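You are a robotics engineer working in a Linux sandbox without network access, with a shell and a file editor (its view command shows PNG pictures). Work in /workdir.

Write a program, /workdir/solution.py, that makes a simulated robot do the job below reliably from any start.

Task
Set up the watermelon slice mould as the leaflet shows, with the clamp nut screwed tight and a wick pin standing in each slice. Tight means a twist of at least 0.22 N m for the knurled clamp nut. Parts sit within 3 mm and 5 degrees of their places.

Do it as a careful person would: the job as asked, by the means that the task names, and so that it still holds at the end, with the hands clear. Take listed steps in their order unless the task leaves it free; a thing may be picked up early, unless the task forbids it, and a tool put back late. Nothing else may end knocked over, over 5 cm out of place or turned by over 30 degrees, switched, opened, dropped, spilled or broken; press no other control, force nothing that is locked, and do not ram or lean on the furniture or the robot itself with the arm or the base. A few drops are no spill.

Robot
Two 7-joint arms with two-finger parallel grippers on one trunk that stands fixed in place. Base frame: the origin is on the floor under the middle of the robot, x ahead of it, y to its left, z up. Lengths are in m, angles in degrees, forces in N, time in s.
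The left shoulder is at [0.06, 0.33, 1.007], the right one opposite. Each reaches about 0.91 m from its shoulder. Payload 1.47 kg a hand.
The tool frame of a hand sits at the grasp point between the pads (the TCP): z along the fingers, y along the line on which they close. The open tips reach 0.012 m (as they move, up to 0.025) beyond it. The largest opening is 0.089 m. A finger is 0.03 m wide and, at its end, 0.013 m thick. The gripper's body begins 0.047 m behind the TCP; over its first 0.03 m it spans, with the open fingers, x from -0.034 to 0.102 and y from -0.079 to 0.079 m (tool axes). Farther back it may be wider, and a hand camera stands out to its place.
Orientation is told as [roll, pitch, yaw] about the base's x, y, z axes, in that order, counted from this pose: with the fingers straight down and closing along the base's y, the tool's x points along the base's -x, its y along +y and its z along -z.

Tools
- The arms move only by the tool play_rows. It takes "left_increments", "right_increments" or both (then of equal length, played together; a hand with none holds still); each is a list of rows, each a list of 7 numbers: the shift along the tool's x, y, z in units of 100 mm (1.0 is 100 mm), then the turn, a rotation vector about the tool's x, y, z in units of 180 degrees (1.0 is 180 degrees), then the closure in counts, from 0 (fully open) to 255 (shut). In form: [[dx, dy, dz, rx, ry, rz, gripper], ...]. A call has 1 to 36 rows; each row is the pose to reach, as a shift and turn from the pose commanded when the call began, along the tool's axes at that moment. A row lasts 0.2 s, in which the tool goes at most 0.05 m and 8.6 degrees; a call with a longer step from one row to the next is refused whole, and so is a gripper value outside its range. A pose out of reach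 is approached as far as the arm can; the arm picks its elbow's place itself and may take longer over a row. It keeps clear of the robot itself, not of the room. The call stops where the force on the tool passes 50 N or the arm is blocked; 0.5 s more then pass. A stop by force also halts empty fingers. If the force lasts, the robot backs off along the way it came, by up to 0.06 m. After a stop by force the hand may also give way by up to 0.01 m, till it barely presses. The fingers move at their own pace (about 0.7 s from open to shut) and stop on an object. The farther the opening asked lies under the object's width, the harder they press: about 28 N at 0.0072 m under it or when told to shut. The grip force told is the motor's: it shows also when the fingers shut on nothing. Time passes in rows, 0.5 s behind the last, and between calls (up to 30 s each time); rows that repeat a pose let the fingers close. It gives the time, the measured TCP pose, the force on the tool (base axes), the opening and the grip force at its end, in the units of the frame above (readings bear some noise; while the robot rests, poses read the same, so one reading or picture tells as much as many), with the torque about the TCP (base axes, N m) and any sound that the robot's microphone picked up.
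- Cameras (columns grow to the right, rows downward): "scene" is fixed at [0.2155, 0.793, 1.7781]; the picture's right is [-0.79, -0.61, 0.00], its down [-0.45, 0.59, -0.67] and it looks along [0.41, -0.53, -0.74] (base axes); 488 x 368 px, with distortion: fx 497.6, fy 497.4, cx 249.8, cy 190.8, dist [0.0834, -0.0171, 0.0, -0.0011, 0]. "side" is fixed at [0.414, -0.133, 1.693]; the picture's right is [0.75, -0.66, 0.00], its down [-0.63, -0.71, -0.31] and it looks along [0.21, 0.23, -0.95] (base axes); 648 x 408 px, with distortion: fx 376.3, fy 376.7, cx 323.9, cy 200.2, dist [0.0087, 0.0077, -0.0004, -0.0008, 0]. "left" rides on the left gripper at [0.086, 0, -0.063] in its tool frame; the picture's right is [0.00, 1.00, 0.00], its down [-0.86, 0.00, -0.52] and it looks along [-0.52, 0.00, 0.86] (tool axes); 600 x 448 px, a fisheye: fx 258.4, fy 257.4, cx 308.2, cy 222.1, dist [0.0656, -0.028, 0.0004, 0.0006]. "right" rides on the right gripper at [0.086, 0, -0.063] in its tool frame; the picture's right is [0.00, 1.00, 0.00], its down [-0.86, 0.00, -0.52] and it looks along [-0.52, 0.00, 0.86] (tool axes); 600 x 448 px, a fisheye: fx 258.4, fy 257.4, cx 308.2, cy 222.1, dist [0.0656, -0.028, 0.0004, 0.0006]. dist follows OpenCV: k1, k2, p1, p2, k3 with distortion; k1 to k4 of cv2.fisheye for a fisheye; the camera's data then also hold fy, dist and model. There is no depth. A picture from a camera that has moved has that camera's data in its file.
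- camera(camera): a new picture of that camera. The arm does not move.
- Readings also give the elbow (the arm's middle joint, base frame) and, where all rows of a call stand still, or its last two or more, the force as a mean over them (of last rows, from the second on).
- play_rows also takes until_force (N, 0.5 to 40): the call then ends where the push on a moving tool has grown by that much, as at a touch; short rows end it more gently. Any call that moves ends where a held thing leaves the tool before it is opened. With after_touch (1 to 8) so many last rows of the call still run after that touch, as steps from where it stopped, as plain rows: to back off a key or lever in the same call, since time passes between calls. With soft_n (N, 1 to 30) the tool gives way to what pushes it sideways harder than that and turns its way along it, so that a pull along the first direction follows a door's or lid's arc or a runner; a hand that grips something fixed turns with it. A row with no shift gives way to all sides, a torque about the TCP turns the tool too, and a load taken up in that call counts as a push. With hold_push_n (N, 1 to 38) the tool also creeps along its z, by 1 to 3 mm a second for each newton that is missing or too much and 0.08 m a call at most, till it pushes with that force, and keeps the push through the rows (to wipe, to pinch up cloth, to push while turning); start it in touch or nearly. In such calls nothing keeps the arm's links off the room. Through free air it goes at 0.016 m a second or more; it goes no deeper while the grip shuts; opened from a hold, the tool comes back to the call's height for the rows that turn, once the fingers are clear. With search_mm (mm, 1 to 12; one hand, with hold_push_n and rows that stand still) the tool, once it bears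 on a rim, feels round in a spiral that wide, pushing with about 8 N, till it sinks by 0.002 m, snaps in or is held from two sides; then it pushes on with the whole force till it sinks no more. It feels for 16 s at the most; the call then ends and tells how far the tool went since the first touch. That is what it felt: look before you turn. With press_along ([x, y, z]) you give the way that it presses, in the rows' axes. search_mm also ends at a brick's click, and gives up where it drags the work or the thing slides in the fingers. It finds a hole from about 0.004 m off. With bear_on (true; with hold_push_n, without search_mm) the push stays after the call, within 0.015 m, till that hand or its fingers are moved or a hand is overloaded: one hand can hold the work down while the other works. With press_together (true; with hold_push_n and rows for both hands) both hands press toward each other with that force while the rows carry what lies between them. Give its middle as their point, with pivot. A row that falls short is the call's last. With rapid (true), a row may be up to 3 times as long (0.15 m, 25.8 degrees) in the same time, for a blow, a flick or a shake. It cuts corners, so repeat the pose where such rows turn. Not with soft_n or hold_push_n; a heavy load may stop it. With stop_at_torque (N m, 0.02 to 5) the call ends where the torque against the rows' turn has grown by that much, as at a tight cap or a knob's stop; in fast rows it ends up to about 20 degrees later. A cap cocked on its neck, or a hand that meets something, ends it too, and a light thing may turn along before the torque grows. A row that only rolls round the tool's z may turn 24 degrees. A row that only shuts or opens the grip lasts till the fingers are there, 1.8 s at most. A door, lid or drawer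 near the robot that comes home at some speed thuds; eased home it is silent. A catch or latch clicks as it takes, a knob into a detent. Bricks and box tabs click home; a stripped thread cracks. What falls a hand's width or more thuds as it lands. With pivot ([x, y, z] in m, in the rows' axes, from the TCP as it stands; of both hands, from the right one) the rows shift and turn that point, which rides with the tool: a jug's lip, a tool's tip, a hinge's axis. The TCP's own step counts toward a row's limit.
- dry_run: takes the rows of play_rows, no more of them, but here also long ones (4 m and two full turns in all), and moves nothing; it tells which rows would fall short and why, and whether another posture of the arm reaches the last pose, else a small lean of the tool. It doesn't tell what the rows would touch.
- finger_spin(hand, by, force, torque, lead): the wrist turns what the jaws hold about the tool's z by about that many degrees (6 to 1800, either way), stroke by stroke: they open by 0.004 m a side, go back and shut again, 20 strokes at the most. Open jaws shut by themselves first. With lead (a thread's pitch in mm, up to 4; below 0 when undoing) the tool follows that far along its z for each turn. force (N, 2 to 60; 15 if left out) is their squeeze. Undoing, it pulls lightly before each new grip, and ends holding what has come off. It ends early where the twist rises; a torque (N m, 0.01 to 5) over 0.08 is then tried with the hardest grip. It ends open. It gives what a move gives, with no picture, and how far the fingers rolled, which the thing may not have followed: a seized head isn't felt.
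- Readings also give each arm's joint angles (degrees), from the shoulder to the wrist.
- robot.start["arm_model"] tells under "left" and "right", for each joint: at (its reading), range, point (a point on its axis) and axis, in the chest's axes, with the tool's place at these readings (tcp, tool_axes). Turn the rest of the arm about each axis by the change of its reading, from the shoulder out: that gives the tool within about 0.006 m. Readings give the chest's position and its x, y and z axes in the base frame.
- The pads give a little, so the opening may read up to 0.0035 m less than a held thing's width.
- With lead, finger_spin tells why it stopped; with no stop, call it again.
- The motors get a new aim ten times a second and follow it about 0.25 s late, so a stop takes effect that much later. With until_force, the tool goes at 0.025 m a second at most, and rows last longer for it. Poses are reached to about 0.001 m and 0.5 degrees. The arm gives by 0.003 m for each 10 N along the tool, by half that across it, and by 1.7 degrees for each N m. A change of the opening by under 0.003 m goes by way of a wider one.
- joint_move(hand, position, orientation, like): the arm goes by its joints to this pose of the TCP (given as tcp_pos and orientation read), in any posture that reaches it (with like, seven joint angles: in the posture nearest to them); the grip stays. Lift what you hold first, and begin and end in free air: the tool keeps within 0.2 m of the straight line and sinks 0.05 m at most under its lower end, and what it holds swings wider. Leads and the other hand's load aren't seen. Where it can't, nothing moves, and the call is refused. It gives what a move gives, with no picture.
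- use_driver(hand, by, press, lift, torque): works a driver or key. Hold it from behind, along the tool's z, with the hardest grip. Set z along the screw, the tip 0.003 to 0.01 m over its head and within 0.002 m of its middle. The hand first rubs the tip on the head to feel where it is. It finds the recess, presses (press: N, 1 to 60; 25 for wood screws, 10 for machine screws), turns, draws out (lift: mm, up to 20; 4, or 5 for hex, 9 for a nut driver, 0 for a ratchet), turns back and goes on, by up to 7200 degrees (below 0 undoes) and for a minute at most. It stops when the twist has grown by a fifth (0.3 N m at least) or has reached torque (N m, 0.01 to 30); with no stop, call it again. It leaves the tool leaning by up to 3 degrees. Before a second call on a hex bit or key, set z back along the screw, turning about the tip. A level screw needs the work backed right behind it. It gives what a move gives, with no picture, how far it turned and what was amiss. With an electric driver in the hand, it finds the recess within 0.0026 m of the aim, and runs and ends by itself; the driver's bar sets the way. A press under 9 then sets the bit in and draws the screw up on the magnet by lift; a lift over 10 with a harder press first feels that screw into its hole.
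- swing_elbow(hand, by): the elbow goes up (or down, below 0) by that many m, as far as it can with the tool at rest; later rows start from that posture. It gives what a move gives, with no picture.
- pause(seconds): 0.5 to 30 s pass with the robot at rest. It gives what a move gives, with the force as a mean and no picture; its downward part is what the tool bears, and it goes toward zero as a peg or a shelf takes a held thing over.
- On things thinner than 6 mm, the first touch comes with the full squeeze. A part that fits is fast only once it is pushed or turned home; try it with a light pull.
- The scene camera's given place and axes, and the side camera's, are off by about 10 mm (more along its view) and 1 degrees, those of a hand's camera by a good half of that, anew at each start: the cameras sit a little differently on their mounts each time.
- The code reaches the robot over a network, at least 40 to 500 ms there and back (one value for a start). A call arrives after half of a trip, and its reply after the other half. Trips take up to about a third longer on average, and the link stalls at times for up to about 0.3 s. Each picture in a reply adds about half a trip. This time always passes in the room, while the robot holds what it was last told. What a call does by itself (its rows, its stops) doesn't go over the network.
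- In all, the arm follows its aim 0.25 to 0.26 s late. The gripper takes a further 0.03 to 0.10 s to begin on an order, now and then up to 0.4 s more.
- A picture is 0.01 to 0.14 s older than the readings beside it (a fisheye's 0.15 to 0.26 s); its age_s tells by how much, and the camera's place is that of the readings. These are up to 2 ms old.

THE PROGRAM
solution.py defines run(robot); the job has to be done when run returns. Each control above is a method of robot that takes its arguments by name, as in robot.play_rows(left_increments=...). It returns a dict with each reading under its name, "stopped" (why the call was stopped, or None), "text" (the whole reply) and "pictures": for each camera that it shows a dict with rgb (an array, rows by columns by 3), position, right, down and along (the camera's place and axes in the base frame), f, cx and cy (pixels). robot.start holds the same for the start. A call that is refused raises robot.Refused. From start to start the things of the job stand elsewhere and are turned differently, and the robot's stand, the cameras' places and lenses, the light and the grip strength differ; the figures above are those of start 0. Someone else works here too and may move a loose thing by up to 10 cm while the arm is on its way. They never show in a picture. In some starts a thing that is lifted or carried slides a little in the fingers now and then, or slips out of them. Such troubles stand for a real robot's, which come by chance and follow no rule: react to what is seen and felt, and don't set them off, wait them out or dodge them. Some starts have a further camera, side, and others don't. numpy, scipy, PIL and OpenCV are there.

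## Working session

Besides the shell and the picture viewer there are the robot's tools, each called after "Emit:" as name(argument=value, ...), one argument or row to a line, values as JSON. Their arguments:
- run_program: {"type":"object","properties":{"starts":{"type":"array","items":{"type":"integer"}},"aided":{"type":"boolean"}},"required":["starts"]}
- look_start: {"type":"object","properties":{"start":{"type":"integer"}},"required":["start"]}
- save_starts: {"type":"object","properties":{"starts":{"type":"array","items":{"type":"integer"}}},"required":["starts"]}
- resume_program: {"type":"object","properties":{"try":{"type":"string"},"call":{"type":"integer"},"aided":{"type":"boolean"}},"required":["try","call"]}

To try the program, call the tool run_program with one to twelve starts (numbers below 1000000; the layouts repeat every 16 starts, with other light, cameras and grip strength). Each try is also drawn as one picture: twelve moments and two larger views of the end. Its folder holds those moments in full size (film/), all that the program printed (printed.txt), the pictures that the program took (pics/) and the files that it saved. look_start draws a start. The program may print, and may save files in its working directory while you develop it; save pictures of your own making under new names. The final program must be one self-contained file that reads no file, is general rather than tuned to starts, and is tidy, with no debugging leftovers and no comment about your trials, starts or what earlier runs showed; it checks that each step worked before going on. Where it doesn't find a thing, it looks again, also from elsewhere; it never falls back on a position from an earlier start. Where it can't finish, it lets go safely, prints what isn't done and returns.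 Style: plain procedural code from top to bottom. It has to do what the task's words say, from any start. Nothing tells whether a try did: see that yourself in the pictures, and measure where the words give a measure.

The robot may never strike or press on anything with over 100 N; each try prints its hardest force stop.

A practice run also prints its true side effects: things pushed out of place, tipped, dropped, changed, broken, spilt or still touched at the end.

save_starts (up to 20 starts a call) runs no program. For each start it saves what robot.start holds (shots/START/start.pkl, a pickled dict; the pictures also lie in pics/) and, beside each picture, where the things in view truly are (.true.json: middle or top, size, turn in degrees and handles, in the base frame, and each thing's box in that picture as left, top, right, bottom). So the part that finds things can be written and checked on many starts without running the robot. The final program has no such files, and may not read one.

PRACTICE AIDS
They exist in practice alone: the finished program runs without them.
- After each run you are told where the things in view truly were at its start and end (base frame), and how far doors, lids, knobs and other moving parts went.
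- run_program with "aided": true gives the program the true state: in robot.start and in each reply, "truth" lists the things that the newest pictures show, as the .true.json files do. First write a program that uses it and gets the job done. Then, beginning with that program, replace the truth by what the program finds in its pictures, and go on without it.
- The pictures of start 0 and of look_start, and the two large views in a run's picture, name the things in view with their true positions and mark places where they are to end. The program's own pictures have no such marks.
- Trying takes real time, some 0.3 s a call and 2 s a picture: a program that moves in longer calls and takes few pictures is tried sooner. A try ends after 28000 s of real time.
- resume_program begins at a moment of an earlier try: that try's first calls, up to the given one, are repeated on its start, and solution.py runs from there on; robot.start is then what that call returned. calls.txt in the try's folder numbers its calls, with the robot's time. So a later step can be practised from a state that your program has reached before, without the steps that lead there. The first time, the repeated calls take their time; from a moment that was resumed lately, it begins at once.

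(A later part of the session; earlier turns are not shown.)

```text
down t 144.6 [ 0.6648 -0.0513  0.8225] [  0.1  10.2 209.8] err [-1.2  0.7  0. ] F [0.4, -0.2, -0.6] M [0.0, -0.05, 0.02] w 0.0027 24.8 ["stopped in row 9 (left hand): the force on the tool changed by as much as was asked; the commanded pose now lies on the row's line, as far along as the tool got"]
    truth divider [0.67, -0.048, 0.798] yaw 30.0 tilt 1 in tool [ 1.7 -0.3 25.2]
!! blocked 0.01948970886370749
down t 150.1 [ 0.666  -0.0507  0.8147] [  0.1  10.  209.7] err [-3.5 -0.7  0. ] F [-0.6, -1.0, -0.7] M [-0.07, 0.05, -0.01] w 0.0027 25.3 ["stopped in row 12 (left hand): the force on the tool changed by as much as was asked; the commanded pose now lies on the row's line, as far along as the tool got"]
    truth divider [0.671, -0.048, 0.79] yaw 30.0 tilt 1 in tool [ 1.3  0.1 25.3]
!! blocked 0.01168970886370746
down t 154.4 [ 0.6656 -0.0522  0.8314] [  0.   10.1 209.8] err [-3.1  0.5  0. ] F [-0.3, 0.5, -0.4] M [-0.01, 0.01, 0.03] w 0.0027 24.7 ["stopped in row 5 (left hand): the force on the tool changed by as much as was asked; the commanded pose now lies on the row's line, as far along as the tool got"]
    truth divider [0.671, -0.049, 0.806] yaw 30.0 tilt 1 in tool [ 1.7 -0.1 26.1]
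!! blocked 0.028389708863707508
down t 157.7 [ 0.6644 -0.0479  0.8355] [  0.   10.1 209.8] err [-2.3  1.3  0. ] F [-0.2, 0.2, 1.0] M [0.04, -0.01, -0.01] w 0.0027 24.8 ["stopped in row 4 (left hand): the force on the tool changed by as much as was asked; the commanded pose now lies on the row's line, as far along as the tool got"]
    truth divider [0.67, -0.045, 0.81] yaw 30.0 tilt 1 in tool [ 1.7  0.3 26.2]
!! blocked 0.0324897088637075
down t 160.9 [ 0.6622 -0.0526  0.8355] [  0.1  10.1 209.8] err [-2.1  0.3  0. ] F [-0.3, -0.2, 0.3] M [0.0, -0.01, -0.01] w 0.0027 24.5 ["stopped in row 4 (left hand): the force on the tool changed by as much as was asked; the commanded pose now lies on the row's line, as far along as the tool got"]
    truth divider [0.667, -0.05, 0.81] yaw 30.0 tilt 1 in tool [ 0.9  0.1 26.1]
!! blocked 0.0324897088637075
down t 164.4 [ 0.6687 -0.0486  0.8342] [  0.1  10.2 209.8] err [-2.5  0.4  0. ] F [-0.2, 0.1, 0.4] M [0.0, 0.01, 0.0] w 0.0027 24.6 ["stopped in row 5 (left hand): the force on the tool changed by as much as was asked; the commanded pose now lies on the row's line, as far along as the tool got"]
    truth divider [0.674, -0.046, 0.809] yaw 30.0 tilt 1 in tool [ 1.3  0.3 25.8]
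!! blocked 0.031189708863707533
!! GIVE UP divider

start 203: the program ran to its end; ended at 105 s after 66 calls; force stops 0; side effects: mould core is still touched; picture: runs/015_start203/film.png
truly, at the start (base frame, m): grooved mould core middle [0.677, 0.305, 0.755], turned -18.0 degrees; mould divider middle [0.755, 0.385, 0.763], turned 0.0 degrees; mould divider middle [0.755, 0.349, 0.763], turned 0.0 degrees; mould divider middle [0.755, 0.313, 0.763], turned 0.0 degrees; mould divider middle [0.755, 0.277, 0.763], turned 0.0 degrees; mould divider middle [0.755, 0.241, 0.763], turned 0.0 degrees; mould divider middle [0.755, 0.205, 0.763], turned 0.0 degrees; wick pin middle [0.684, -0.081, 0.769], turned 0.0 degrees; wick pin middle [0.686, -0.136, 0.769], turned 0.0 degrees; wick pin middle [0.685, -0.189, 0.769], turned 0.0 degrees; wick pin middle [0.745, -0.079, 0.769], turned 0.0 degrees; wick pin middle [0.745, -0.134, 0.769], turned 0.0 degrees; wick pin middle [0.744, -0.19, 0.769], turned 0.0 degrees; knurled clamp nut middle [0.859, 0.178, 0.758], turned 153.0 degrees; slice mould pan middle [0.735, 0.08, 0.768], turned -90.0 degrees
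truly, at the end (base frame, m): grooved mould core middle [0.739, 0.08, 0.818], turned -30.0 degrees; mould divider middle [0.755, 0.385, 0.763], turned 0.0 degrees; mould divider middle [0.755, 0.349, 0.763], turned 0.0 degrees; mould divider middle [0.755, 0.313, 0.763], turned 0.0 degrees; mould divider middle [0.755, 0.277, 0.763], turned 0.0 degrees; mould divider middle [0.755, 0.241, 0.763], turned 0.0 degrees; mould divider middle [0.755, 0.205, 0.763], turned 0.0 degrees; wick pin middle [0.684, -0.081, 0.769], turned 0.0 degrees; wick pin middle [0.686, -0.136, 0.769], turned 0.0 degrees; wick pin middle [0.685, -0.189, 0.769], turned 0.0 degrees; wick pin middle [0.745, -0.079, 0.769], turned 0.0 degrees; wick pin middle [0.745, -0.134, 0.769], turned 0.0 degrees; wick pin middle [0.744, -0.19, 0.769], turned 0.0 degrees; knurled clamp nut middle [0.859, 0.178, 0.758], turned 153.0 degrees; slice mould pan middle [0.735, 0.08, 0.768], turned -90.0 degrees; mould board middle [0.785, 0.08, 0.743], turned -90.0 degrees
 -0.4 22.2]
!! blocked 0.027329331467320528
down t 80.3 [0.732  0.0798 0.8183] [ -0.1  10.2 179.9] err [ 1.2 -0.3  0. ] F [3.2, 0.1, -1.2] M [0.01, -0.11, 0.02] w 0.0338 27.5 ["stopped in row 11 (left hand): the force on the tool changed by as much as was asked; the commanded pose now lies on the row's line, as far along as the tool got"]
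    truth core [0.734, 0.08, 0.796] yaw -30.0 tilt 0 in tool [-2.  -0.2 22.3]
!! blocked 0.026429331467320516
down t 85.7 [0.7337 0.0796 0.821 ] [  0.   10.  179.9] err [-1.1 -0.5  0. ] F [-0.1, 0.2, -0.3] M [0.04, 0.02, 0.03] w 0.0338 27.8 ["stopped in row 10 (left hand): the force on the tool changed by as much as was asked; the commanded pose now lies on the row's line, as far along as the tool got"]
    truth core [0.736, 0.08, 0.799] yaw -30.0 tilt 0 in tool [-1.6 -0.4 22.1]
!! blocked 0.02912933146732044
down t 91.4 [0.7327 0.0793 0.8112] [ -0.2   9.9 179.9] err [-0.1  1.2  0. ] F [-1.8, 3.6, -0.9] M [0.09, 0.03, 0.0] w 0.0338 28.1 ["stopped in row 13 (left hand): the force on the tool changed by as much as was asked; the commanded pose now lies on the row's line, as far along as the tool got"]
    truth core [0.735, 0.079, 0.789] yaw -30.0 tilt 0 in tool [-1.6  0.4 22.3]
!! blocked 0.01932933146732052
down t 97.1 [0.7327 0.0822 0.823 ] [  0.   10.  179.9] err [-0.1  0.1  0. ] F [0.3, 0.3, 0.4] M [-0.06, 0.02, -0.04] w 0.0338 27.9 ["stopped in row 9 (left hand): the force on the tool changed by as much as was asked; the commanded pose now lies on the row's line, as far along as the tool got"]
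    truth core [0.735, 0.082, 0.801] yaw -30.0 tilt 0 in tool [-1.6  0.2 22.1]
!! blocked 0.031129331467320442
down t 100.8 [0.7291 0.0799 0.8352] [  0.   10.  179.9] err [ 0.3 -0.2  0. ] F [-0.6, -0.5, 0.1] M [-0.01, 0.02, 0.02] w 0.0338 27.6 ["stopped in row 4 (left hand): the force on the tool changed by as much as was asked; the commanded pose now lies on the row's line, as far along as the tool got"]
    truth core [0.731, 0.08, 0.813] yaw -30.0 tilt 0 in tool [-2.  -0.1 22.2]
!! blocked 0.04332933146732054
down t 104.2 [0.7366 0.08   0.8351] [  0.   10.  179.9] err [-0.2 -0.1  0. ] F [-1.2, -0.4, -1.2] M [0.04, 0.0, -0.01] w 0.0338 27.7 ["stopped in row 3 (left hand): the force on the tool changed by as much as was asked; the commanded pose now lies on the row's line, as far along as the tool got"]
    truth core [0.739, 0.08, 0.813] yaw -30.0 tilt 0 in tool [-1.5 -0.  22.2]
!! blocked 0.04322933146732044
!! GIVE UP core

start 204: the program ran to its end; ended at 157 s after 96 calls; force stops 0; side effects: mould divider4 is still touched; picture: runs/015_start204/film.png
truly, at the start (base frame, m): grooved mould core middle [0.778, -0.062, 0.755], turned -126.0 degrees; mould divider middle [0.655, 0.385, 0.763], turned 0.0 degrees; mould divider middle [0.655, 0.349, 0.763], turned 0.0 degrees; mould divider middle [0.655, 0.313, 0.763], turned 0.0 degrees; mould divider middle [0.655, 0.277, 0.763], turned 0.0 degrees; mould divider middle [0.655, 0.241, 0.763], turned 0.0 degrees; mould divider middle [0.655, 0.205, 0.763], turned 0.0 degrees; wick pin middle [0.584, -0.081, 0.769], turned 0.0 degrees; wick pin middle [0.586, -0.136, 0.769], turned 0.0 degrees; wick pin middle [0.585, -0.189, 0.769], turned 0.0 degrees; wick pin middle [0.645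, -0.079, 0.769], turned 0.0 degrees; wick pin middle [0.645, -0.134, 0.769], turned 0.0 degrees; wick pin middle [0.644, -0.19, 0.769], turned 0.0 degrees; knurled clamp nut middle [0.535, -0.186, 0.758], turned 25.0 degrees; slice mould pan middle [0.635, 0.08, 0.768], turned -90.0 degrees
truly, at the end (base frame, m): grooved mould core middle [0.635, 0.08, 0.77], turned -90.0 degrees; mould divider middle [0.655, 0.385, 0.763], turned 0.0 degrees; mould divider middle [0.655, 0.349, 0.763], turned 0.0 degrees; mould divider middle [0.655, 0.313, 0.763], turned 0.0 degrees; mould divider middle [0.655, 0.277, 0.763], turned 0.0 degrees; mould divider middle [0.677, 0.056, 0.814], turned -30.0 degrees; mould divider middle [0.635, 0.038, 0.778], turned -89.0 degrees; wick pin middle [0.584, -0.081, 0.769], turned 0.0 degrees; wick pin middle [0.586, -0.136, 0.769], turned 0.0 degrees; wick pin middle [0.585, -0.189, 0.769], turned 0.0 degrees; wick pin middle [0.645, -0.079, 0.769], turned 0.0 degrees; wick pin middle [0.645, -0.134, 0.769], turned 0.0 degrees; wick pin middle [0.644, -0.19, 0.769], turned 0.0 degrees; knurled clamp nut middle [0.535, -0.186, 0.758], turned 25.0 degrees; slice mould pan middle [0.635, 0.08, 0.768], turned -90.0 degrees; mould board middle [0.685, 0.08, 0.743], turned -90.0 degrees
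 0.030205466816244808
down t 134.8 [0.6733 0.0585 0.8356] [  0.    3.1 150.1] err [ 1.2 -0.2  0. ] F [-1.3, 0.4, 0.2] M [0.01, 0.0, -0.06] w 0.0023 20.0 ["stopped in row 5 (left hand): the force on the tool changed by as much as was asked; the commanded pose now lies on the row's line, as far along as the tool got"]
    truth divider [0.672, 0.059, 0.806] yaw -30.0 tilt 1 in tool [-3.   0.2 29.5]
!! blocked 0.02880546681624485
down t 138.9 [0.6778 0.0562 0.8383] [  0.    3.2 150.1] err [ 2.3 -0.5  0. ] F [-0.4, -0.4, 0.5] M [-0.02, 0.0, -0.02] w 0.0023 19.8 ["stopped in row 4 (left hand): the force on the tool changed by as much as was asked; the commanded pose now lies on the row's line, as far along as the tool got"]
    truth divider [0.677, 0.057, 0.809] yaw -30.0 tilt 1 in tool [-2.7 -0.3 29.2]
!! blocked 0.03150546681624489
down t 142.5 [0.674  0.056  0.8384] [  0.    3.1 150.1] err [1.2 0.1 0. ] F [0.0, 0.3, 0.1] M [-0.02, 0.05, -0.01] w 0.0023 19.2 ["stopped in row 4 (left hand): the force on the tool changed by as much as was asked; the commanded pose now lies on the row's line, as far along as the tool got"]
    truth divider [0.673, 0.057, 0.809] yaw -30.0 tilt 1 in tool [-3.  -0.4 29.3]
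!! blocked 0.031605466816244876
down t 146.6 [0.6766 0.0596 0.8384] [  0.    3.2 150.1] err [1.8 0.2 0. ] F [0.8, -0.7, 1.7] M [-0.01, -0.06, -0.02] w 0.0023 19.7 ["stopped in row 5 (left hand): the force on the tool changed by as much as was asked; the commanded pose now lies on the row's line, as far along as the tool got"]
    truth divider [0.675, 0.06, 0.809] yaw -30.0 tilt 1 in tool [-3.2  0.5 29.3]
!! blocked 0.031605466816244876
down t 150.9 [0.6721 0.0593 0.8319] [  0.    3.2 150.1] err [ 1.8 -0.4  0. ] F [1.1, -0.3, -0.4] M [0.0, -0.09, -0.01] w 0.0023 19.7 ["stopped in row 6 (left hand): the force on the tool changed by as much as was asked; the commanded pose now lies on the row's line, as far along as the tool got"]
    truth divider [0.671, 0.06, 0.803] yaw -30.0 tilt 1 in tool [-2.9 -0.1 28.8]
!! blocked 0.025105466816244815
down t 155.2 [0.6785 0.0553 0.8383] [  0.    3.2 150.1] err [ 1.2 -0.4  0. ] F [-0.6, -0.5, 0.1] M [0.03, -0.02, 0.01] w 0.0023 20.5 ["stopped in row 4 (left hand): the force on the tool changed by as much as was asked; the commanded pose now lies on the row's line, as far along as the tool got"]
    truth divider [0.677, 0.056, 0.809] yaw -30.0 tilt 1 in tool [-3.3  0.1 29.2]
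!! blocked 0.03150546681624489
!! GIVE UP divider

start 205: the program ran to its end; ended at 92 s after 66 calls; force stops 0; side effects: mould core is still touched; picture: runs/015_start205/film.png
truly, at the start (base frame, m): grooved mould core middle [0.578, 0.256, 0.755], turned 106.0 degrees; mould divider middle [0.655, 0.435, 0.763], turned 0.0 degrees; mould divider middle [0.655, 0.399, 0.763], turned 0.0 degrees; mould divider middle [0.655, 0.363, 0.763], turned 0.0 degrees; mould divider middle [0.655, 0.327, 0.763], turned 0.0 degrees; mould divider middle [0.655, 0.291, 0.763], turned 0.0 degrees; mould divider middle [0.655, 0.255, 0.763], turned 0.0 degrees; wick pin middle [0.584, -0.031, 0.769], turned 0.0 degrees; wick pin middle [0.586, -0.086, 0.769], turned 0.0 degrees; wick pin middle [0.585, -0.139, 0.769], turned 0.0 degrees; wick pin middle [0.645, -0.029, 0.769], turned 0.0 degrees; wick pin middle [0.645, -0.084, 0.769], turned 0.0 degrees; wick pin middle [0.644, -0.14, 0.769], turned 0.0 degrees; knurled clamp nut middle [0.784, -0.084, 0.758], turned -10.0 degrees; slice mould pan middle [0.635, 0.13, 0.768], turned -90.0 degrees
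truly, at the end (base frame, m): grooved mould core middle [0.635, 0.135, 0.803], turned 81.0 degrees; mould divider middle [0.655, 0.435, 0.763], turned 0.0 degrees; mould divider middle [0.655, 0.399, 0.763], turned 0.0 degrees; mould divider middle [0.655, 0.363, 0.763], turned 0.0 degrees; mould divider middle [0.655, 0.327, 0.763], turned 0.0 degrees; mould divider middle [0.655, 0.291, 0.763], turned 0.0 degrees; mould divider middle [0.655, 0.255, 0.763], turned 0.0 degrees; wick pin middle [0.585, -0.031, 0.769], turned 0.0 degrees; wick pin middle [0.586, -0.086, 0.769], turned 0.0 degrees; wick pin middle [0.586, -0.139, 0.769], turned 0.0 degrees; wick pin middle [0.645, -0.029, 0.769], turned 0.0 degrees; wick pin middle [0.646, -0.084, 0.769], turned 0.0 degrees; wick pin middle [0.644, -0.141, 0.769], turned 0.0 degrees; knurled clamp nut middle [0.784, -0.084, 0.758], turned -10.0 degrees; slice mould pan middle [0.645, 0.117, 0.768], turned -90.0 degrees; mould board middle [0.685, 0.13, 0.743], turned -90.0 degrees
.8] yaw 81.0 tilt 4 in tool [-2.8 -0.1 19.3]
!! blocked 0.05228205526813967
down t 74.8 [0.6286 0.1344 0.8194] [ -0.3  10.3 174.1] err [3.5 7.4 0. ] F [-0.7, -0.6, 0.5] M [-0.05, -0.04, -0.02] w 0.034 27.9 ["stopped in row 2 (left hand): the force on the tool changed by as much as was asked; the commanded pose now lies on the row's line, as far along as the tool got"]
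    truth core [0.63, 0.134, 0.8] yaw 81.0 tilt 4 in tool [-2.1  0.4 19.3]
!! blocked 0.05218205526813968
down t 77.9 [0.6312 0.1353 0.82  ] [ -0.1   9.8 173.9] err [2.1 8.8 0. ] F [-3.4, 1.0, 1.4] M [0.03, 0.07, -0.04] w 0.034 27.8 ["stopped in row 2 (left hand): the force on the tool changed by as much as was asked; the commanded pose now lies on the row's line, as far along as the tool got"]
    truth core [0.632, 0.135, 0.801] yaw 81.0 tilt 3 in tool [-2.4  0.2 18.9]
!! blocked 0.052782055268139616
down t 81.1 [0.63   0.1345 0.8198] [ -0.4  10.  174.2] err [3.1 9.7 0. ] F [-1.2, 2.5, 0.5] M [0.06, 0.03, 0.04] w 0.034 28.4 ["stopped in row 2 (left hand): the force on the tool changed by as much as was asked; the commanded pose now lies on the row's line, as far along as the tool got"]
    truth core [0.631, 0.135, 0.801] yaw 81.0 tilt 4 in tool [-2.3 -0.5 18.7]
!! blocked 0.05258205526813964
down t 84.3 [0.6304 0.1349 0.8198] [  0.   10.  173.9] err [3.1 6.2 0. ] F [-4.5, 1.2, 1.9] M [-0.02, 0.08, -0.02] w 0.034 27.6 ["stopped in row 2 (left hand): the force on the tool changed by as much as was asked; the commanded pose now lies on the row's line, as far along as the tool got"]
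    truth core [0.631, 0.135, 0.8] yaw 81.0 tilt 4 in tool [-2.9 -0.2 19.6]
!! blocked 0.05258205526813964
down t 87.5 [0.6284 0.1335 0.8196] [ -0.3  10.4 173.9] err [5.3 6.3 0. ] F [-0.6, -0.1, 0.2] M [-0.01, -0.02, -0.02] w 0.034 27.8 ["stopped in row 2 (left hand): the force on the tool changed by as much as was asked; the commanded pose now lies on the row's line, as far along as the tool got"]
    truth core [0.629, 0.134, 0.8] yaw 81.0 tilt 4 in tool [-3.  -0.5 19.4]
!! blocked 0.05238205526813966
down t 90.8 [0.6332 0.1349 0.8201] [ -0.1   9.7 174. ] err [2.1 8.6 0. ] F [-4.3, 1.4, 3.0] M [-0.02, 0.08, -0.07] w 0.034 27.9 ["stopped in row 2 (left hand): the force on the tool changed by as much as was asked; the commanded pose now lies on the row's line, as far along as the tool got"]
    truth core [0.634, 0.135, 0.801] yaw 81.0 tilt 3 in tool [-2.4 -0.1 19. ]
!! blocked 0.052882055268139716
!! GIVE UP core

start 206: the program ran to its end; ended at 122 s after 80 calls; force stops 0; side effects: mould divider5 is still touched; picture: runs/015_start206/film.png
truly, at the start (base frame, m): grooved mould core middle [0.725, 0.426, 0.755], turned 88.0 degrees; mould divider middle [0.655, 0.435, 0.763], turned 0.0 degrees; mould divider middle [0.655, 0.399, 0.763], turned 0.0 degrees; mould divider middle [0.655, 0.363, 0.763], turned 0.0 degrees; mould divider middle [0.655, 0.327, 0.763], turned 0.0 degrees; mould divider middle [0.655, 0.291, 0.763], turned 0.0 degrees; mould divider middle [0.655, 0.255, 0.763], turned 0.0 degrees; wick pin middle [0.584, -0.031, 0.769], turned 0.0 degrees; wick pin middle [0.586, -0.086, 0.769], turned 0.0 degrees; wick pin middle [0.585, -0.139, 0.769], turned 0.0 degrees; wick pin middle [0.645, -0.029, 0.769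], turned 0.0 degrees; wick pin middle [0.645, -0.084, 0.769], turned 0.0 degrees; wick pin middle [0.644, -0.14, 0.769], turned 0.0 degrees; knurled clamp nut middle [0.695, -0.138, 0.758], turned 170.0 degrees; slice mould pan middle [0.635, 0.13, 0.768], turned -90.0 degrees; mould board middle [0.685, 0.13, 0.743], turned -90.0 degrees
truly, at the end (base frame, m): grooved mould core middle [0.635, 0.13, 0.77], turned 91.0 degrees; mould divider middle [0.655, 0.435, 0.763], turned 0.0 degrees; mould divider middle [0.655, 0.399, 0.763], turned 0.0 degrees; mould divider middle [0.655, 0.363, 0.763], turned 0.0 degrees; mould divider middle [0.655, 0.327, 0.763], turned 0.0 degrees; mould divider middle [0.655, 0.291, 0.763], turned 0.0 degrees; mould divider middle [0.635, 0.084, 0.814], turned -90.0 degrees; wick pin middle [0.584, -0.031, 0.769], turned 0.0 degrees; wick pin middle [0.586, -0.086, 0.769], turned 0.0 degrees; wick pin middle [0.585, -0.139, 0.769], turned 0.0 degrees; wick pin middle [0.645, -0.029, 0.769], turned 0.0 degrees; wick pin middle [0.645, -0.084, 0.769], turned 0.0 degrees; wick pin middle [0.644, -0.14, 0.769], turned 0.0 degrees; knurled clamp nut middle [0.695, -0.138, 0.758], turned 170.0 degrees; slice mould pan middle [0.635, 0.13, 0.768], turned -90.0 degrees; mould board middle [0.685, 0.13, 0.743], turned -90.0 degrees
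0.4 -0.3 27.4]
!! blocked 0.029900000000000038
down t 102.3 [0.6351 0.0908 0.8364] [ 0.1  3.3 89.9] err [0.2 0.5 0. ] F [-0.7, -1.8, 0.4] M [-0.05, 0.05, 0.01] w 0.0025 24.3 ["stopped in row 5 (left hand): the force on the tool changed by as much as was asked; the commanded pose now lies on the row's line, as far along as the tool got"]
    truth divider [0.635, 0.089, 0.809] yaw -90.0 tilt 0 in tool [ 0.2  0.  27.5]
!! blocked 0.03090000000000004
down t 106.0 [0.635  0.0873 0.8357] [ 0.1  3.  89.9] err [0.1 1.  0. ] F [1.0, 2.0, 1.9] M [0.07, -0.01, 0.01] w 0.0025 24.9 ["stopped in row 5 (left hand): the force on the tool changed by as much as was asked; the commanded pose now lies on the row's line, as far along as the tool got"]
    truth divider [0.635, 0.086, 0.808] yaw -90.0 tilt 0 in tool [-0.2 -0.1 27.7]
!! blocked 0.030200000000000005
down t 109.5 [0.6326 0.0881 0.8373] [ 0.1  3.2 89.9] err [-0.3 -0.2  0. ] F [-0.6, -1.2, 0.2] M [-0.01, -0.02, 0.01] w 0.0025 24.7 ["stopped in row 4 (left hand): the force on the tool changed by as much as was asked; the commanded pose now lies on the row's line, as far along as the tool got"]
    truth divider [0.632, 0.087, 0.81] yaw -90.0 tilt 0 in tool [-0.4  0.6 27.3]
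!! blocked 0.03180000000000005
down t 113.1 [0.6372 0.0879 0.8373] [ 0.1  3.2 89.9] err [ 0.3 -0.4  0. ] F [0.3, 0.1, 0.5] M [-0.01, 0.02, -0.02] w 0.0025 24.5 ["stopped in row 4 (left hand): the force on the tool changed by as much as was asked; the commanded pose now lies on the row's line, as far along as the tool got"]
    truth divider [0.637, 0.087, 0.81] yaw -90.0 tilt 0 in tool [-0.6  0.2 27.3]
!! blocked 0.03180000000000005
down t 116.7 [0.6355 0.0916 0.8374] [ 0.1  3.1 89.9] err [ 0.6 -0.7  0. ] F [0.4, 0.1, 1.0] M [0.02, 0.0, 0.0] w 0.0025 24.4 ["stopped in row 4 (left hand): the force on the tool changed by as much as was asked; the commanded pose now lies on the row's line, as far along as the tool got"]
    truth divider [0.635, 0.091, 0.81] yaw -90.0 tilt 0 in tool [-0.9  0.5 27.4]
!! blocked 0.03190000000000004
down t 120.5 [0.6347 0.084  0.8373] [ 0.1  3.2 89.9] err [-0.2 -0.3  0. ] F [-0.1, 1.0, -0.5] M [-0.03, -0.02, -0.03] w 0.0025 24.8 ["stopped in row 4 (left hand): the force on the tool changed by as much as was asked; the commanded pose now lies on the row's line, as far along as the tool got"]
    truth divider [0.635, 0.083, 0.81] yaw -90.0 tilt 0 in tool [-0.5 -0.3 27.3]
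!! blocked 0.03180000000000005
!! GIVE UP divider

start 207: the program ran to its end; ended at 113 s after 67 calls; force stops 0; side effects: mould core is still touched; picture: runs/015_start207/film.png
truly, at the start (base frame, m): grooved mould core middle [0.807, -0.064, 0.755], turned -60.0 degrees; mould divider middle [0.705, 0.435, 0.763], turned 0.0 degrees; mould divider middle [0.705, 0.399, 0.763], turned 0.0 degrees; mould divider middle [0.705, 0.363, 0.763], turned 0.0 degrees; mould divider middle [0.705, 0.327, 0.763], turned 0.0 degrees; mould divider middle [0.705, 0.291, 0.763], turned 0.0 degrees; mould divider middle [0.705, 0.255, 0.763], turned 0.0 degrees; wick pin middle [0.634, -0.031, 0.769], turned 0.0 degrees; wick pin middle [0.636, -0.086, 0.769], turned 0.0 degrees; wick pin middle [0.635, -0.139, 0.769], turned 0.0 degrees; wick pin middle [0.695, -0.029, 0.769], turned 0.0 degrees; wick pin middle [0.695, -0.084, 0.769], turned 0.0 degrees; wick pin middle [0.694, -0.14, 0.769], turned 0.0 degrees; knurled clamp nut middle [0.686, -0.192, 0.758], turned -117.0 degrees
truly, at the end (base frame, m): grooved mould core middle [0.686, 0.133, 0.818], turned -30.0 degrees; mould divider middle [0.705, 0.435, 0.763], turned 0.0 degrees; mould divider middle [0.705, 0.399, 0.763], turned 0.0 degrees; mould divider middle [0.705, 0.363, 0.763], turned 0.0 degrees; mould divider middle [0.705, 0.327, 0.763], turned 0.0 degrees; mould divider middle [0.705, 0.291, 0.763], turned 0.0 degrees; mould divider middle [0.705, 0.255, 0.763], turned 0.0 degrees; wick pin middle [0.634, -0.031, 0.769], turned 0.0 degrees; wick pin middle [0.636, -0.086, 0.769], turned 0.0 degrees; wick pin middle [0.635, -0.139, 0.769], turned 0.0 degrees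; wick pin middle [0.695, -0.029, 0.769], turned 0.0 degrees; wick pin middle [0.695, -0.084, 0.769], turned 0.0 degrees; wick pin middle [0.694, -0.14, 0.769], turned 0.0 degrees; knurled clamp nut middle [0.686, -0.192, 0.758], turned -117.0 degrees; slice mould pan middle [0.685, 0.13, 0.768], turned -90.0 degrees; mould board middle [0.735, 0.13, 0.743], turned -90.0 degrees
]
!! blocked 0.010697976598591175
down t 87.7 [0.6812 0.1236 0.8192] [  0.2  24.6 240. ] err [-0.1  0.7  0. ] F [0.8, 2.7, -0.4] M [0.11, -0.03, 0.02] w 0.0336 24.6 ["stopped in row 10 (right hand): the force on the tool changed by as much as was asked; the commanded pose now lies on the row's line, as far along as the tool got"]
    truth core [0.685, 0.129, 0.798] yaw -30.0 tilt 1 in tool [-2.8  0.5 22. ]
!! blocked 0.028197976598591246
down t 92.9 [0.6821 0.1253 0.8189] [ -0.1  24.1 239.9] err [-1.2 -1.1  0. ] F [-0.9, -0.2, -0.6] M [-0.05, 0.01, 0.0] w 0.0336 25.2 ["stopped in row 10 (right hand): the force on the tool changed by as much as was asked; the commanded pose now lies on the row's line, as far along as the tool got"]
    truth core [0.685, 0.131, 0.798] yaw -30.0 tilt 0 in tool [-2.7 -0.3 21.7]
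!! blocked 0.027897976598591168
down t 98.6 [0.6823 0.1242 0.8128] [ -0.2  24.2 239.9] err [-1.7  0.6  0. ] F [-0.9, 0.8, 0.2] M [0.03, 0.02, 0.02] w 0.0336 25.3 ["stopped in row 13 (right hand): the force on the tool changed by as much as was asked; the commanded pose now lies on the row's line, as far along as the tool got"]
    truth core [0.685, 0.13, 0.791] yaw -30.0 tilt 0 in tool [-3.1 -0.5 22.5]
!! blocked 0.021797976598591173
down t 104.2 [0.68   0.1258 0.8224] [ -0.1  24.2 239.9] err [-0.5  0.2  0. ] F [-0.6, -0.4, -0.1] M [-0.05, 0.0, -0.02] w 0.0336 25.4 ["stopped in row 9 (right hand): the force on the tool changed by as much as was asked; the commanded pose now lies on the row's line, as far along as the tool got"]
    truth core [0.683, 0.131, 0.801] yaw -30.0 tilt 0 in tool [-3.3  0.  22. ]
!! blocked 0.031397976598591226
down t 108.0 [0.6802 0.1202 0.8343] [ -0.1  24.2 239.9] err [-0.1 -1.   0. ] F [0.8, -0.3, 1.2] M [0.03, -0.01, -0.01] w 0.0336 25.0 ["stopped in row 4 (right hand): the force on the tool changed by as much as was asked; the commanded pose now lies on the row's line, as far along as the tool got"]
    truth core [0.683, 0.126, 0.813] yaw -30.0 tilt 0 in tool [-2.9 -0.4 22.1]
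!! blocked 0.04329797659859125
down t 111.8 [0.6844 0.1282 0.8343] [ -0.1  24.2 239.9] err [0.1 0.1 0. ] F [-0.8, 0.2, 0.7] M [-0.05, 0.04, 0.0] w 0.0336 25.0 ["stopped in row 4 (right hand): the force on the tool changed by as much as was asked; the commanded pose now lies on the row's line, as far along as the tool got"]
    truth core [0.688, 0.133, 0.813] yaw -30.0 tilt 0 in tool [-3.3  0.7 21.9]
!! blocked 0.04329797659859125
!! GIVE UP core

start 208: the program ran to its end; ended at 444 s after 291 calls; force stops 0; side effects: none; picture: runs/015_start208/film.png
truly, at the start (base frame, m): grooved mould core middle [0.609, 0.356, 0.755], turned 53.0 degrees; mould divider middle [0.705, 0.385, 0.763], turned 0.0 degrees; mould divider middle [0.705, 0.349, 0.763], turned 0.0 degrees; mould divider middle [0.705, 0.313, 0.763], turned 0.0 degrees; mould divider middle [0.705, 0.277, 0.763], turned 0.0 degrees; mould divider middle [0.705, 0.241, 0.763], turned 0.0 degrees; mould divider middle [0.705, 0.205, 0.763], turned 0.0 degrees; wick pin middle [0.634, -0.081, 0.769], turned 0.0 degrees; wick pin middle [0.636, -0.136, 0.769], turned 0.0 degrees; wick pin middle [0.635, -0.189, 0.769], turned 0.0 degrees; wick pin middle [0.695, -0.079, 0.769], turned 0.0 degrees; wick pin middle [0.695, -0.134, 0.769], turned 0.0 degrees; wick pin middle [0.694, -0.19, 0.769], turned 0.0 degrees; knurled clamp nut middle [0.842, -0.103, 0.758], turned 138.0 degrees; slice mould pan middle [0.685, 0.08, 0.768], turned -90.0 degrees; mould board middle [0.735, 0.08, 0.743], turned -90.0 degrees
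truly, at the end (base frame, m): grooved mould core middle [0.686, 0.08, 0.77], turned 31.0 degrees; mould divider middle [0.648, 0.101, 0.778], turned -29.0 degrees; mould divider middle [0.649, 0.058, 0.778], turned 30.0 degrees; mould divider middle [0.685, 0.122, 0.778], turned -89.0 degrees; mould divider middle [0.722, 0.102, 0.778], turned 31.0 degrees; mould divider middle [0.722, 0.059, 0.778], turned -30.0 degrees; mould divider middle [0.686, 0.037, 0.778], turned -90.0 degrees; wick pin middle [0.658, 0.123, 0.774], turned 1.0 degrees; wick pin middle [0.639, 0.081, 0.774], turned 15.0 degrees; wick pin middle [0.663, 0.039, 0.774], turned 15.0 degrees; wick pin middle [0.707, 0.12, 0.774], turned 60.0 degrees; wick pin middle [0.733, 0.082, 0.774], turned 15.0 degrees; wick pin middle [0.707, 0.038, 0.774], turned 30.0 degrees; knurled clamp nut middle [0.685, 0.08, 0.805], turned -176.0 degrees; slice mould pan middle [0.685, 0.08, 0.768], turned -89.0 degrees; mould board middle [0.735, 0.08, 0.743], turned -90.0 degrees
"]
    truth pin [0.709, 0.039, 0.783] yaw 30.0 tilt 2 in tool [-22.1   0.1  38.7]
!! blocked 0.008505564501601781
down t 414.8 [0.7075 0.0367 0.8182] [ -0.1  31.2 225.5] err [1.5 1.  1.2] F [2.6, -0.5, 1.0] M [-0.11, -0.16, -0.04] w 0.0115 28.0 []
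    truth pin [0.709, 0.038, 0.774] yaw 30.0 tilt 3 in tool [-21.2   0.2  38.8]
    truth pin [0.707, 0.038, 0.774] yaw 30.0 tilt 6 in tool [-49.5  -0.1  84.1]
    pan [684.7684  80.3378  13.2353] 69 [0 1 2 4 5] [[0.685, 0.08, 0.768]]
pin {'cost': np.float64(12.769305752163529), 'hand': 'right', 'tilt': 10, 'grip': array([0.004, 0.   , 0.019]), 'pick': np.int64(195), 'place': np.float64(210.7583270548555), 'clear': (np.float64(0.0318), np.float64(0.0022))}
at t 425.9 [ 0.6279 -0.1901  0.811 ] [ -0.4   9.9 195.1] err [-0.1  1.8 -0.9] F [-0.3, 0.8, 0.4] M [0.0, -0.01, 0.0] w 0.0278 0.0 []
shut t 427.0 [ 0.628  -0.1906  0.8111] [ -0.3   9.9 194.6] err [-0.   1.3 -0.8] F [0.7, -1.2, 0.2] M [-0.06, -0.01, -0.01] w 0.0114 28.2 []
    truth pin [0.635, -0.189, 0.769] yaw -1.0 tilt 2 in tool [-0.2  0.4 42.7]
lift t 428.4 [ 0.6282 -0.1898  0.8828] [ -0.4   9.9 194.6] err [ 0.2  2.1 -1.1] F [0.5, 0.6, 0.2] M [-0.01, -0.02, -0.02] w 0.0114 28.2 []
    truth pin [0.636, -0.188, 0.841] yaw -1.0 tilt 2 in tool [ 0.7  0.5 42.6]
hover t 431.1 [0.6547 0.0379 0.8334] [ -0.4  10.1 210.7] err [-0.2  2.5 -0.7] F [-0.1, 0.2, 0.6] M [-0.01, 0.02, 0.0] w 0.0114 27.7 []
    truth pin [0.662, 0.042, 0.791] yaw 15.0 tilt 2 in tool [ 0.8  0.5 43.2]
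    pan [685.0548  79.849   14.6529] 100 [0 1 2 4 5] [[0.685, 0.08, 0.768]]
down t 433.7 [0.656  0.0365 0.8254] [ -0.4  10.1 210.7] err [0.7 1.6 0. ] F [0.5, -0.4, 0.2] M [0.01, -0.03, 0.0] w 0.0114 27.5 ["stopped in row 4 (right hand): the force on the tool changed by as much as was asked; the commanded pose now lies on the row's line, as far along as the tool got"]
    truth pin [0.662, 0.04, 0.783] yaw 16.0 tilt 3 in tool [-0.6  0.4 43. ]
!! blocked 0.008319276990813362
down t 437.3 [0.6549 0.0351 0.8164] [ -0.1  10.1 210.7] err [1.3 1.3 0. ] F [0.5, -0.7, 0.0] M [-0.02, -0.05, -0.01] w 0.0114 27.4 ["stopped in row 6 (right hand): the force on the tool changed by as much as was asked; the commanded pose now lies on the row's line, as far along as the tool got"]
    truth pin [0.662, 0.039, 0.774] yaw 15.0 tilt 2 in tool [ 0.5  0.3 43.2]
    truth pin [0.663, 0.039, 0.774] yaw 15.0 tilt 5 in tool [-8.9  1.3 97.2]
    pan [685.061   80.3041  13.464 ] 106 [0 1 2 4 5] [[0.685, 0.08, 0.768]]
DONE

start 209: the program ran to its end; ended at 117 s after 68 calls; force stops 0; side effects: mould core is still touched; picture: runs/015_start209/film.png
truly, at the start (base frame, m): grooved mould core middle [0.64, 0.418, 0.746], turned -90.0 degrees; mould divider middle [0.655, 0.335, 0.763], turned 0.0 degrees; mould divider middle [0.655, 0.299, 0.763], turned 0.0 degrees; mould divider middle [0.655, 0.263, 0.763], turned 0.0 degrees; mould divider middle [0.655, 0.227, 0.763], turned 0.0 degrees; mould divider middle [0.655, 0.191, 0.763], turned 0.0 degrees; mould divider middle [0.655, 0.155, 0.763], turned 0.0 degrees; wick pin middle [0.584, -0.131, 0.769], turned 0.0 degrees; wick pin middle [0.586, -0.186, 0.769], turned 0.0 degrees; wick pin middle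 [0.585, -0.239, 0.769], turned 0.0 degrees; wick pin middle [0.645, -0.129, 0.769], turned 0.0 degrees; wick pin middle [0.645, -0.184, 0.769], turned 0.0 degrees; wick pin middle [0.644, -0.24, 0.769], turned 0.0 degrees; knurled clamp nut middle [0.539, -0.13, 0.758], turned -13.0 degrees; slice mould pan middle [0.635, 0.03, 0.768], turned -90.0 degrees; mould board middle [0.685, 0.03, 0.743], turned -90.0 degrees
truly, at the end (base frame, m): grooved mould core middle [0.639, 0.03, 0.818], turned -120.0 degrees; mould divider middle [0.655, 0.335, 0.763], turned 0.0 degrees; mould divider middle [0.655, 0.299, 0.763], turned 0.0 degrees; mould divider middle [0.655, 0.263, 0.763], turned 0.0 degrees; mould divider middle [0.655, 0.227, 0.763], turned 0.0 degrees; mould divider middle [0.655, 0.191, 0.763], turned 0.0 degrees; mould divider middle [0.655, 0.155, 0.763], turned 0.0 degrees; wick pin middle [0.584, -0.131, 0.769], turned 0.0 degrees; wick pin middle [0.586, -0.186, 0.769], turned 0.0 degrees; wick pin middle [0.585, -0.239, 0.769], turned 0.0 degrees; wick pin middle [0.645, -0.129, 0.769], turned 0.0 degrees; wick pin middle [0.645, -0.184, 0.769], turned 0.0 degrees; wick pin middle [0.644, -0.24, 0.769], turned 0.0 degrees; knurled clamp nut middle [0.539, -0.13, 0.758], turned -13.0 degrees; slice mould pan middle [0.635, 0.03, 0.768], turned -90.0 degrees; mould board middle [0.685, 0.03, 0.743], turned -90.0 degrees
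 tilt 0 in tool [-8.2  0.2 22.4]
!! blocked 0.027913808278093755
down t 91.0 [0.6372 0.0296 0.8246] [  0.   10.1 180. ] err [ 0.2 -0.3  0. ] F [0.4, -0.2, 0.2] M [0.01, -0.01, 0.0] w 0.034 28.0 ["stopped in row 9 (left hand): the force on the tool changed by as much as was asked; the commanded pose now lies on the row's line, as far along as the tool got"]
    truth core [0.633, 0.03, 0.801] yaw -120.0 tilt 0 in tool [-8.3 -0.4 22.5]
!! blocked 0.031013808278093746
down t 96.4 [0.6396 0.0301 0.822 ] [  0.  10. 180.] err [-1.4  0.2  0. ] F [0.2, -0.1, -0.1] M [0.04, -0.02, 0.04] w 0.034 27.7 ["stopped in row 9 (left hand): the force on the tool changed by as much as was asked; the commanded pose now lies on the row's line, as far along as the tool got"]
    truth core [0.635, 0.03, 0.798] yaw -120.0 tilt 1 in tool [-8.7  0.1 22.8]
!! blocked 0.0284138082780937
down t 101.9 [0.6394 0.0279 0.8247] [  0.  10. 180.] err [0.4 0.  0. ] F [-0.7, 0.2, 0.7] M [-0.02, -0.01, 0.03] w 0.034 28.1 ["stopped in row 9 (left hand): the force on the tool changed by as much as was asked; the commanded pose now lies on the row's line, as far along as the tool got"]
    truth core [0.635, 0.028, 0.801] yaw -120.0 tilt 1 in tool [-8.4 -0.1 22.6]
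!! blocked 0.031113808278093735
down t 107.1 [0.6391 0.032  0.8247] [  0.1  10.  180. ] err [0.1 0.1 0. ] F [0.3, -0.2, 0.2] M [0.03, 0.01, 0.04] w 0.034 27.9 ["stopped in row 8 (left hand): the force on the tool changed by as much as was asked; the commanded pose now lies on the row's line, as far along as the tool got"]
    truth core [0.635, 0.032, 0.801] yaw -120.0 tilt 1 in tool [-8.2 -0.  22.6]
!! blocked 0.031113808278093735
down t 111.4 [0.6358 0.0296 0.8367] [  0.  10. 180.] err [ 0.8 -0.3  0. ] F [-0.4, 0.5, -0.3] M [0.01, 0.02, -0.01] w 0.034 27.9 ["stopped in row 4 (left hand): the force on the tool changed by as much as was asked; the commanded pose now lies on the row's line, as far along as the tool got"]
    truth core [0.632, 0.03, 0.813] yaw -120.0 tilt 1 in tool [-7.9 -0.4 22.7]
!! blocked 0.043113808278093746
down t 115.4 [0.6441 0.0301 0.8366] [  0.  10. 180.] err [1.1 0.2 0. ] F [-1.4, -0.3, 0.3] M [0.01, 0.01, -0.06] w 0.034 27.7 ["stopped in row 4 (left hand): the force on the tool changed by as much as was asked; the commanded pose now lies on the row's line, as far along as the tool got"]
    truth core [0.64, 0.03, 0.813] yaw -120.0 tilt 2 in tool [-8.1  0.1 22.5]
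!! blocked 0.04301380827809376
!! GIVE UP core

start 210: the program ran to its end; ended at 99 s after 42 calls; force stops 0; side effects: none; picture: runs/015_start210/film.png
truly, at the start (base frame, m): grooved mould core middle [0.673, 0.364, 0.747], turned 0.0 degrees; mould divider middle [0.705, 0.285, 0.763], turned 0.0 degrees; mould divider middle [0.705, 0.249, 0.763], turned 0.0 degrees; mould divider middle [0.705, 0.213, 0.763], turned 0.0 degrees; mould divider middle [0.705, 0.177, 0.763], turned 0.0 degrees; mould divider middle [0.705, 0.141, 0.763], turned 0.0 degrees; mould divider middle [0.705, 0.105, 0.763], turned 0.0 degrees; wick pin middle [0.634, -0.181, 0.769], turned 0.0 degrees; wick pin middle [0.636, -0.236, 0.769], turned 0.0 degrees; wick pin middle [0.635, -0.289, 0.769], turned 0.0 degrees; wick pin middle [0.695, -0.179, 0.769], turned 0.0 degrees; wick pin middle [0.695, -0.234, 0.769], turned 0.0 degrees; wick pin middle [0.694, -0.29, 0.769], turned 0.0 degrees; knurled clamp nut middle [0.853, 0.194, 0.758], turned 31.0 degrees; slice mould pan middle [0.685, -0.02, 0.768], turned -90.0 degrees; mould board middle [0.735, -0.02, 0.743], turned -90.0 degrees
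truly, at the end (base frame, m): grooved mould core middle [0.673, 0.364, 0.747], turned 0.0 degrees; mould divider middle [0.705, 0.285, 0.763], turned 0.0 degrees; mould divider middle [0.705, 0.249, 0.763], turned 0.0 degrees; mould divider middle [0.705, 0.213, 0.763], turned 0.0 degrees; mould divider middle [0.705, 0.177, 0.763], turned 0.0 degrees; mould divider middle [0.705, 0.141, 0.763], turned 0.0 degrees; mould divider middle [0.705, 0.105, 0.763], turned 0.0 degrees; wick pin middle [0.634, -0.181, 0.769], turned 0.0 degrees; wick pin middle [0.636, -0.236, 0.769], turned 0.0 degrees; wick pin middle [0.635, -0.289, 0.769], turned 0.0 degrees; wick pin middle [0.695, -0.179, 0.769], turned 0.0 degrees; wick pin middle [0.695, -0.234, 0.769], turned 0.0 degrees; wick pin middle [0.694, -0.29, 0.769], turned 0.0 degrees; knurled clamp nut middle [0.853, 0.194, 0.758], turned 31.0 degrees; slice mould pan middle [0.685, -0.02, 0.768], turned -90.0 degrees; mould board middle [0.735, -0.02, 0.743], turned -90.0 degrees
03] w 0.089 0.1 []
    0.85 [ 0.6775 -0.019   0.785 ] 0.0 120 [0 1 2 3 4 5]
cal t 27.2 [ 0.5892 -0.0692  0.8573] [ -0.3  50.1 206.1] err [0.6 0.3 0.7] F [-0.2, 0.2, -0.1] M [-0.01, 0.01, 0.01] w 0.089 0.1 []
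    0.89 [ 0.679 -0.019  0.78 ] -1.0 120 [0 1 2 3 4 5]
cal t 31.2 [ 0.6819 -0.1083  0.8859] [  0.1   8.  206.3] err [-0.5  0.5  0.1] F [0.4, 0.5, -0.4] M [-0.02, 0.01, -0.03] w 0.089 0.0 []
    0.85 [ 0.676  -0.0205  0.785 ] -0.5 116 [0 1 2 3 4 5]
cal t 36.1 [ 0.6854 -0.075   0.8762] [ 12.1  12.8 293.8] err [-0.4 -0.3  0.1] F [0.9, 0.3, -0.7] M [-0.02, 0.0, 0.01] w 0.089 0.2 []
    0.82 [ 0.685 -0.028  0.785] 1.0 120 [0 1 2 3 4 5]
cal t 46.1 [0.7004 0.0245 0.8784] [-4.  12.3 64.7] err [ 1.1 -0.   0. ] F [-0.7, -0.9, 0.7] M [0.01, -0.03, -0.02] w 0.0887 0.0 []
    0.84 [ 0.6805 -0.016   0.78  ] -1.5 120 [0 1 2 3 4 5]
cal t 50.6 [0.7031 0.0893 0.9458] [ -0.1  12.  150.7] err [ 0.1  1.  -0.3] F [-1.1, 0.5, 0.0] M [0.02, 0.01, 0.01] w 0.0887 0.1 []
    0.82 [ 0.6835 -0.0235  0.785 ] 0.0 120 [0 1 2 5]
cal t 54.0 [0.5925 0.0325 0.8551] [ -0.1  50.  150.4] err [ 1.1  1.8 -1.5] F [0.4, 0.0, -0.5] M [-0.02, -0.03, 0.02] w 0.0887 0.1 []
    0.84 [ 0.682 -0.025  0.785] 0.0 120 [0 1 2 3 4]
cal t 57.4 [ 0.6138 -0.0694  0.886 ] [  0.1   8.1 150.7] err [ 1.9 -0.5  0.2] F [-0.5, -0.5, -0.3] M [0.0, 0.03, -0.04] w 0.0887 0.0 []
    0.83 [ 0.6805 -0.0235  0.78  ] -1.0 120 [0 1 2 3 4 5]
cal t 62.3 [ 0.6423 -0.0518  0.8767] [ 12.4  12.6 238.3] err [0.3 0.6 0.6] F [1.0, 0.2, -0.1] M [0.02, 0.01, 0.0] w 0.0887 0.1 []
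    0.82 [ 0.6895 -0.0235  0.785 ] 0.5 120 [0 1 2 3 4 5]
calibration [  4.0903  -5.0585  -4.229   -7.7137  -1.876    1.971    8.34     4.3976  -1.5232  -0.5683  -3.5734   8.3503 685.0457 -19.9511 785.7573  -1.8692   0.3002]
lying {'name': 'grooved mould core', 'centre': [0.673, 0.364, 0.747], 'size': [0.034, 0.034, 0.032], 'yaw': 0.0, 'tilt': 90, 'foot_top_z': [0.723, 0.771]}
{'name': 'grooved mould core', 'centre': [0.673, 0.364, 0.747], 'size': [0.034, 0.034, 0.032], 'yaw': 0.0, 'tilt': 90, 'foot_top_z': [0.723, 0.771]}
{'name': 'grooved mould core', 'centre': [0.673, 0.364, 0.747], 'size': [0.034, 0.034, 0.032], 'yaw': 0.0, 'tilt': 90, 'foot_top_z': [0.723, 0.771]}
{'name': 'grooved mould core', 'centre': [0.673, 0.364, 0.747], 'size': [0.034, 0.034, 0.032], 'yaw': 0.0, 'tilt': 90, 'foot_top_z': [0.723, 0.771]}
{'name': 'grooved mould core', 'centre': [0.673, 0.364, 0.747], 'size': [0.034, 0.034, 0.032], 'yaw': 0.0, 'tilt': 90, 'foot_top_z': [0.723, 0.771]}

start 211: the program ran to its end; ended at 100 s after 70 calls; force stops 0; side effects: none; picture: runs/015_start211/film.png
truly, at the start (base frame, m): grooved mould core middle [0.551, 0.327, 0.755], turned 95.0 degrees; mould divider middle [0.655, 0.385, 0.763], turned 0.0 degrees; mould divider middle [0.655, 0.349, 0.763], turned 0.0 degrees; mould divider middle [0.655, 0.313, 0.763], turned 0.0 degrees; mould divider middle [0.655, 0.277, 0.763], turned 0.0 degrees; mould divider middle [0.655, 0.241, 0.763], turned 0.0 degrees; mould divider middle [0.655, 0.205, 0.763], turned 0.0 degrees; wick pin middle [0.584, -0.081, 0.769], turned 0.0 degrees; wick pin middle [0.586, -0.136, 0.769], turned 0.0 degrees; wick pin middle [0.585, -0.189, 0.769], turned 0.0 degrees; wick pin middle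 [0.645, -0.079, 0.769], turned 0.0 degrees; wick pin middle [0.645, -0.134, 0.769], turned 0.0 degrees; wick pin middle [0.644, -0.19, 0.769], turned 0.0 degrees; knurled clamp nut middle [0.808, 0.281, 0.758], turned -6.0 degrees; slice mould pan middle [0.635, 0.08, 0.768], turned -90.0 degrees; mould board middle [0.685, 0.08, 0.743], turned -90.0 degrees
truly, at the end (base frame, m): grooved mould core middle [0.566, 0.315, 0.755], turned 75.0 degrees; mould divider middle [0.655, 0.385, 0.763], turned 0.0 degrees; mould divider middle [0.655, 0.349, 0.763], turned 0.0 degrees; mould divider middle [0.655, 0.313, 0.763], turned 0.0 degrees; mould divider middle [0.655, 0.277, 0.763], turned 0.0 degrees; mould divider middle [0.655, 0.241, 0.763], turned 0.0 degrees; mould divider middle [0.655, 0.205, 0.763], turned 0.0 degrees; wick pin middle [0.584, -0.081, 0.769], turned 0.0 degrees; wick pin middle [0.586, -0.136, 0.769], turned 0.0 degrees; wick pin middle [0.585, -0.189, 0.769], turned 0.0 degrees; wick pin middle [0.645, -0.079, 0.769], turned 0.0 degrees; wick pin middle [0.645, -0.134, 0.769], turned 0.0 degrees; wick pin middle [0.644, -0.19, 0.769], turned 0.0 degrees; knurled clamp nut middle [0.808, 0.281, 0.758], turned -6.0 degrees; slice mould pan middle [0.635, 0.08, 0.768], turned -90.0 degrees; mould board middle [0.685, 0.08, 0.743], turned -90.0 degrees
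proached as far as the arm can: row 1 (row 1: the arm is stretched; short by 0.004 m and 0.0 degrees)', 'stops so far: 1'] None
!! stop move ['left hand out of reach, approached as far as the arm can: row 3 (row 3: the arm is stretched; short by 0.004 m and 0.0 degrees)', 'stops so far: 1'] None
down t 92.4 [0.6164 0.0731 0.8334] [  0.2  10.4 175.1] err [0. 0. 0.] F [0.0, -0.1, -0.1] M [0.0, 0.03, 0.01] w 0.0279 20.1 ['left hand out of reach, approached as far as the arm can: row 3 (row 3: the arm is stretched; short by 0.004 m and 0.0 degrees)', 'stops so far: 1']
    truth core [0.566, 0.315, 0.755] yaw 75.0 tilt 0 in tool [ -83.9 -236.9   63.5]
!! blocked 0.03353003392386922
!! stop move ['left hand out of reach, approached as far as the arm can: row 1 (row 1: the arm is stretched; short by 0.004 m and 0.0 degrees)', 'stops so far: 1'] None
!! stop move ['left hand out of reach, approached as far as the arm can: row 2 (row 2: the arm is stretched; short by 0.004 m and 0.0 degrees)', 'stops so far: 1'] None
down t 95.3 [0.6146 0.0714 0.8381] [  0.1  10.3 174.6] err [0. 0. 0.] F [0.5, -0.2, 0.0] M [0.01, -0.04, -0.03] w 0.0279 20.3 ['left hand out of reach, approached as far as the arm can: row 2 (row 2: the arm is stretched; short by 0.004 m and 0.0 degrees)', 'stops so far: 1']
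    truth core [0.566, 0.315, 0.755] yaw 75.0 tilt 0 in tool [ -85.  -238.1   68.6]
!! blocked 0.038230033923869144
!! stop move ['left hand out of reach, approached as far as the arm can: row 1 (row 1: the arm is stretched; short by 0.003 m and 0.0 degrees)', 'stops so far: 1'] None
!! stop move ['left hand out of reach, approached as far as the arm can: row 2 (row 2: the arm is stretched; short by 0.004 m and 0.0 degrees)', 'stops so far: 1'] None
!! stop move ['left hand out of reach, approached as far as the arm can: row 4 (row 4: the arm is stretched; short by 0.005 m and 0.0 degrees)', 'stops so far: 1'] None
down t 99.4 [0.6131 0.066  0.8384] [  0.2  10.6 175. ] err [0. 0. 0.] F [-0.1, -0.2, 0.2] M [0.04, 0.0, 0.01] w 0.0279 20.2 ['left hand out of reach, approached as far as the arm can: row 4 (row 4: the arm is stretched; short by 0.005 m and 0.0 degrees)', 'stops so far: 1']
    truth core [0.566, 0.315, 0.755] yaw 75.0 tilt 0 in tool [ -82.8 -244.2   68.5]
!! blocked 0.03853003392386922
!! stop move ['left hand out of reach, approached as far as the arm can: row 1 (row 1: the arm is stretched; short by 0.004 m and 0.0 degrees)', 'stops so far: 1'] None
!! GIVE UP core
```

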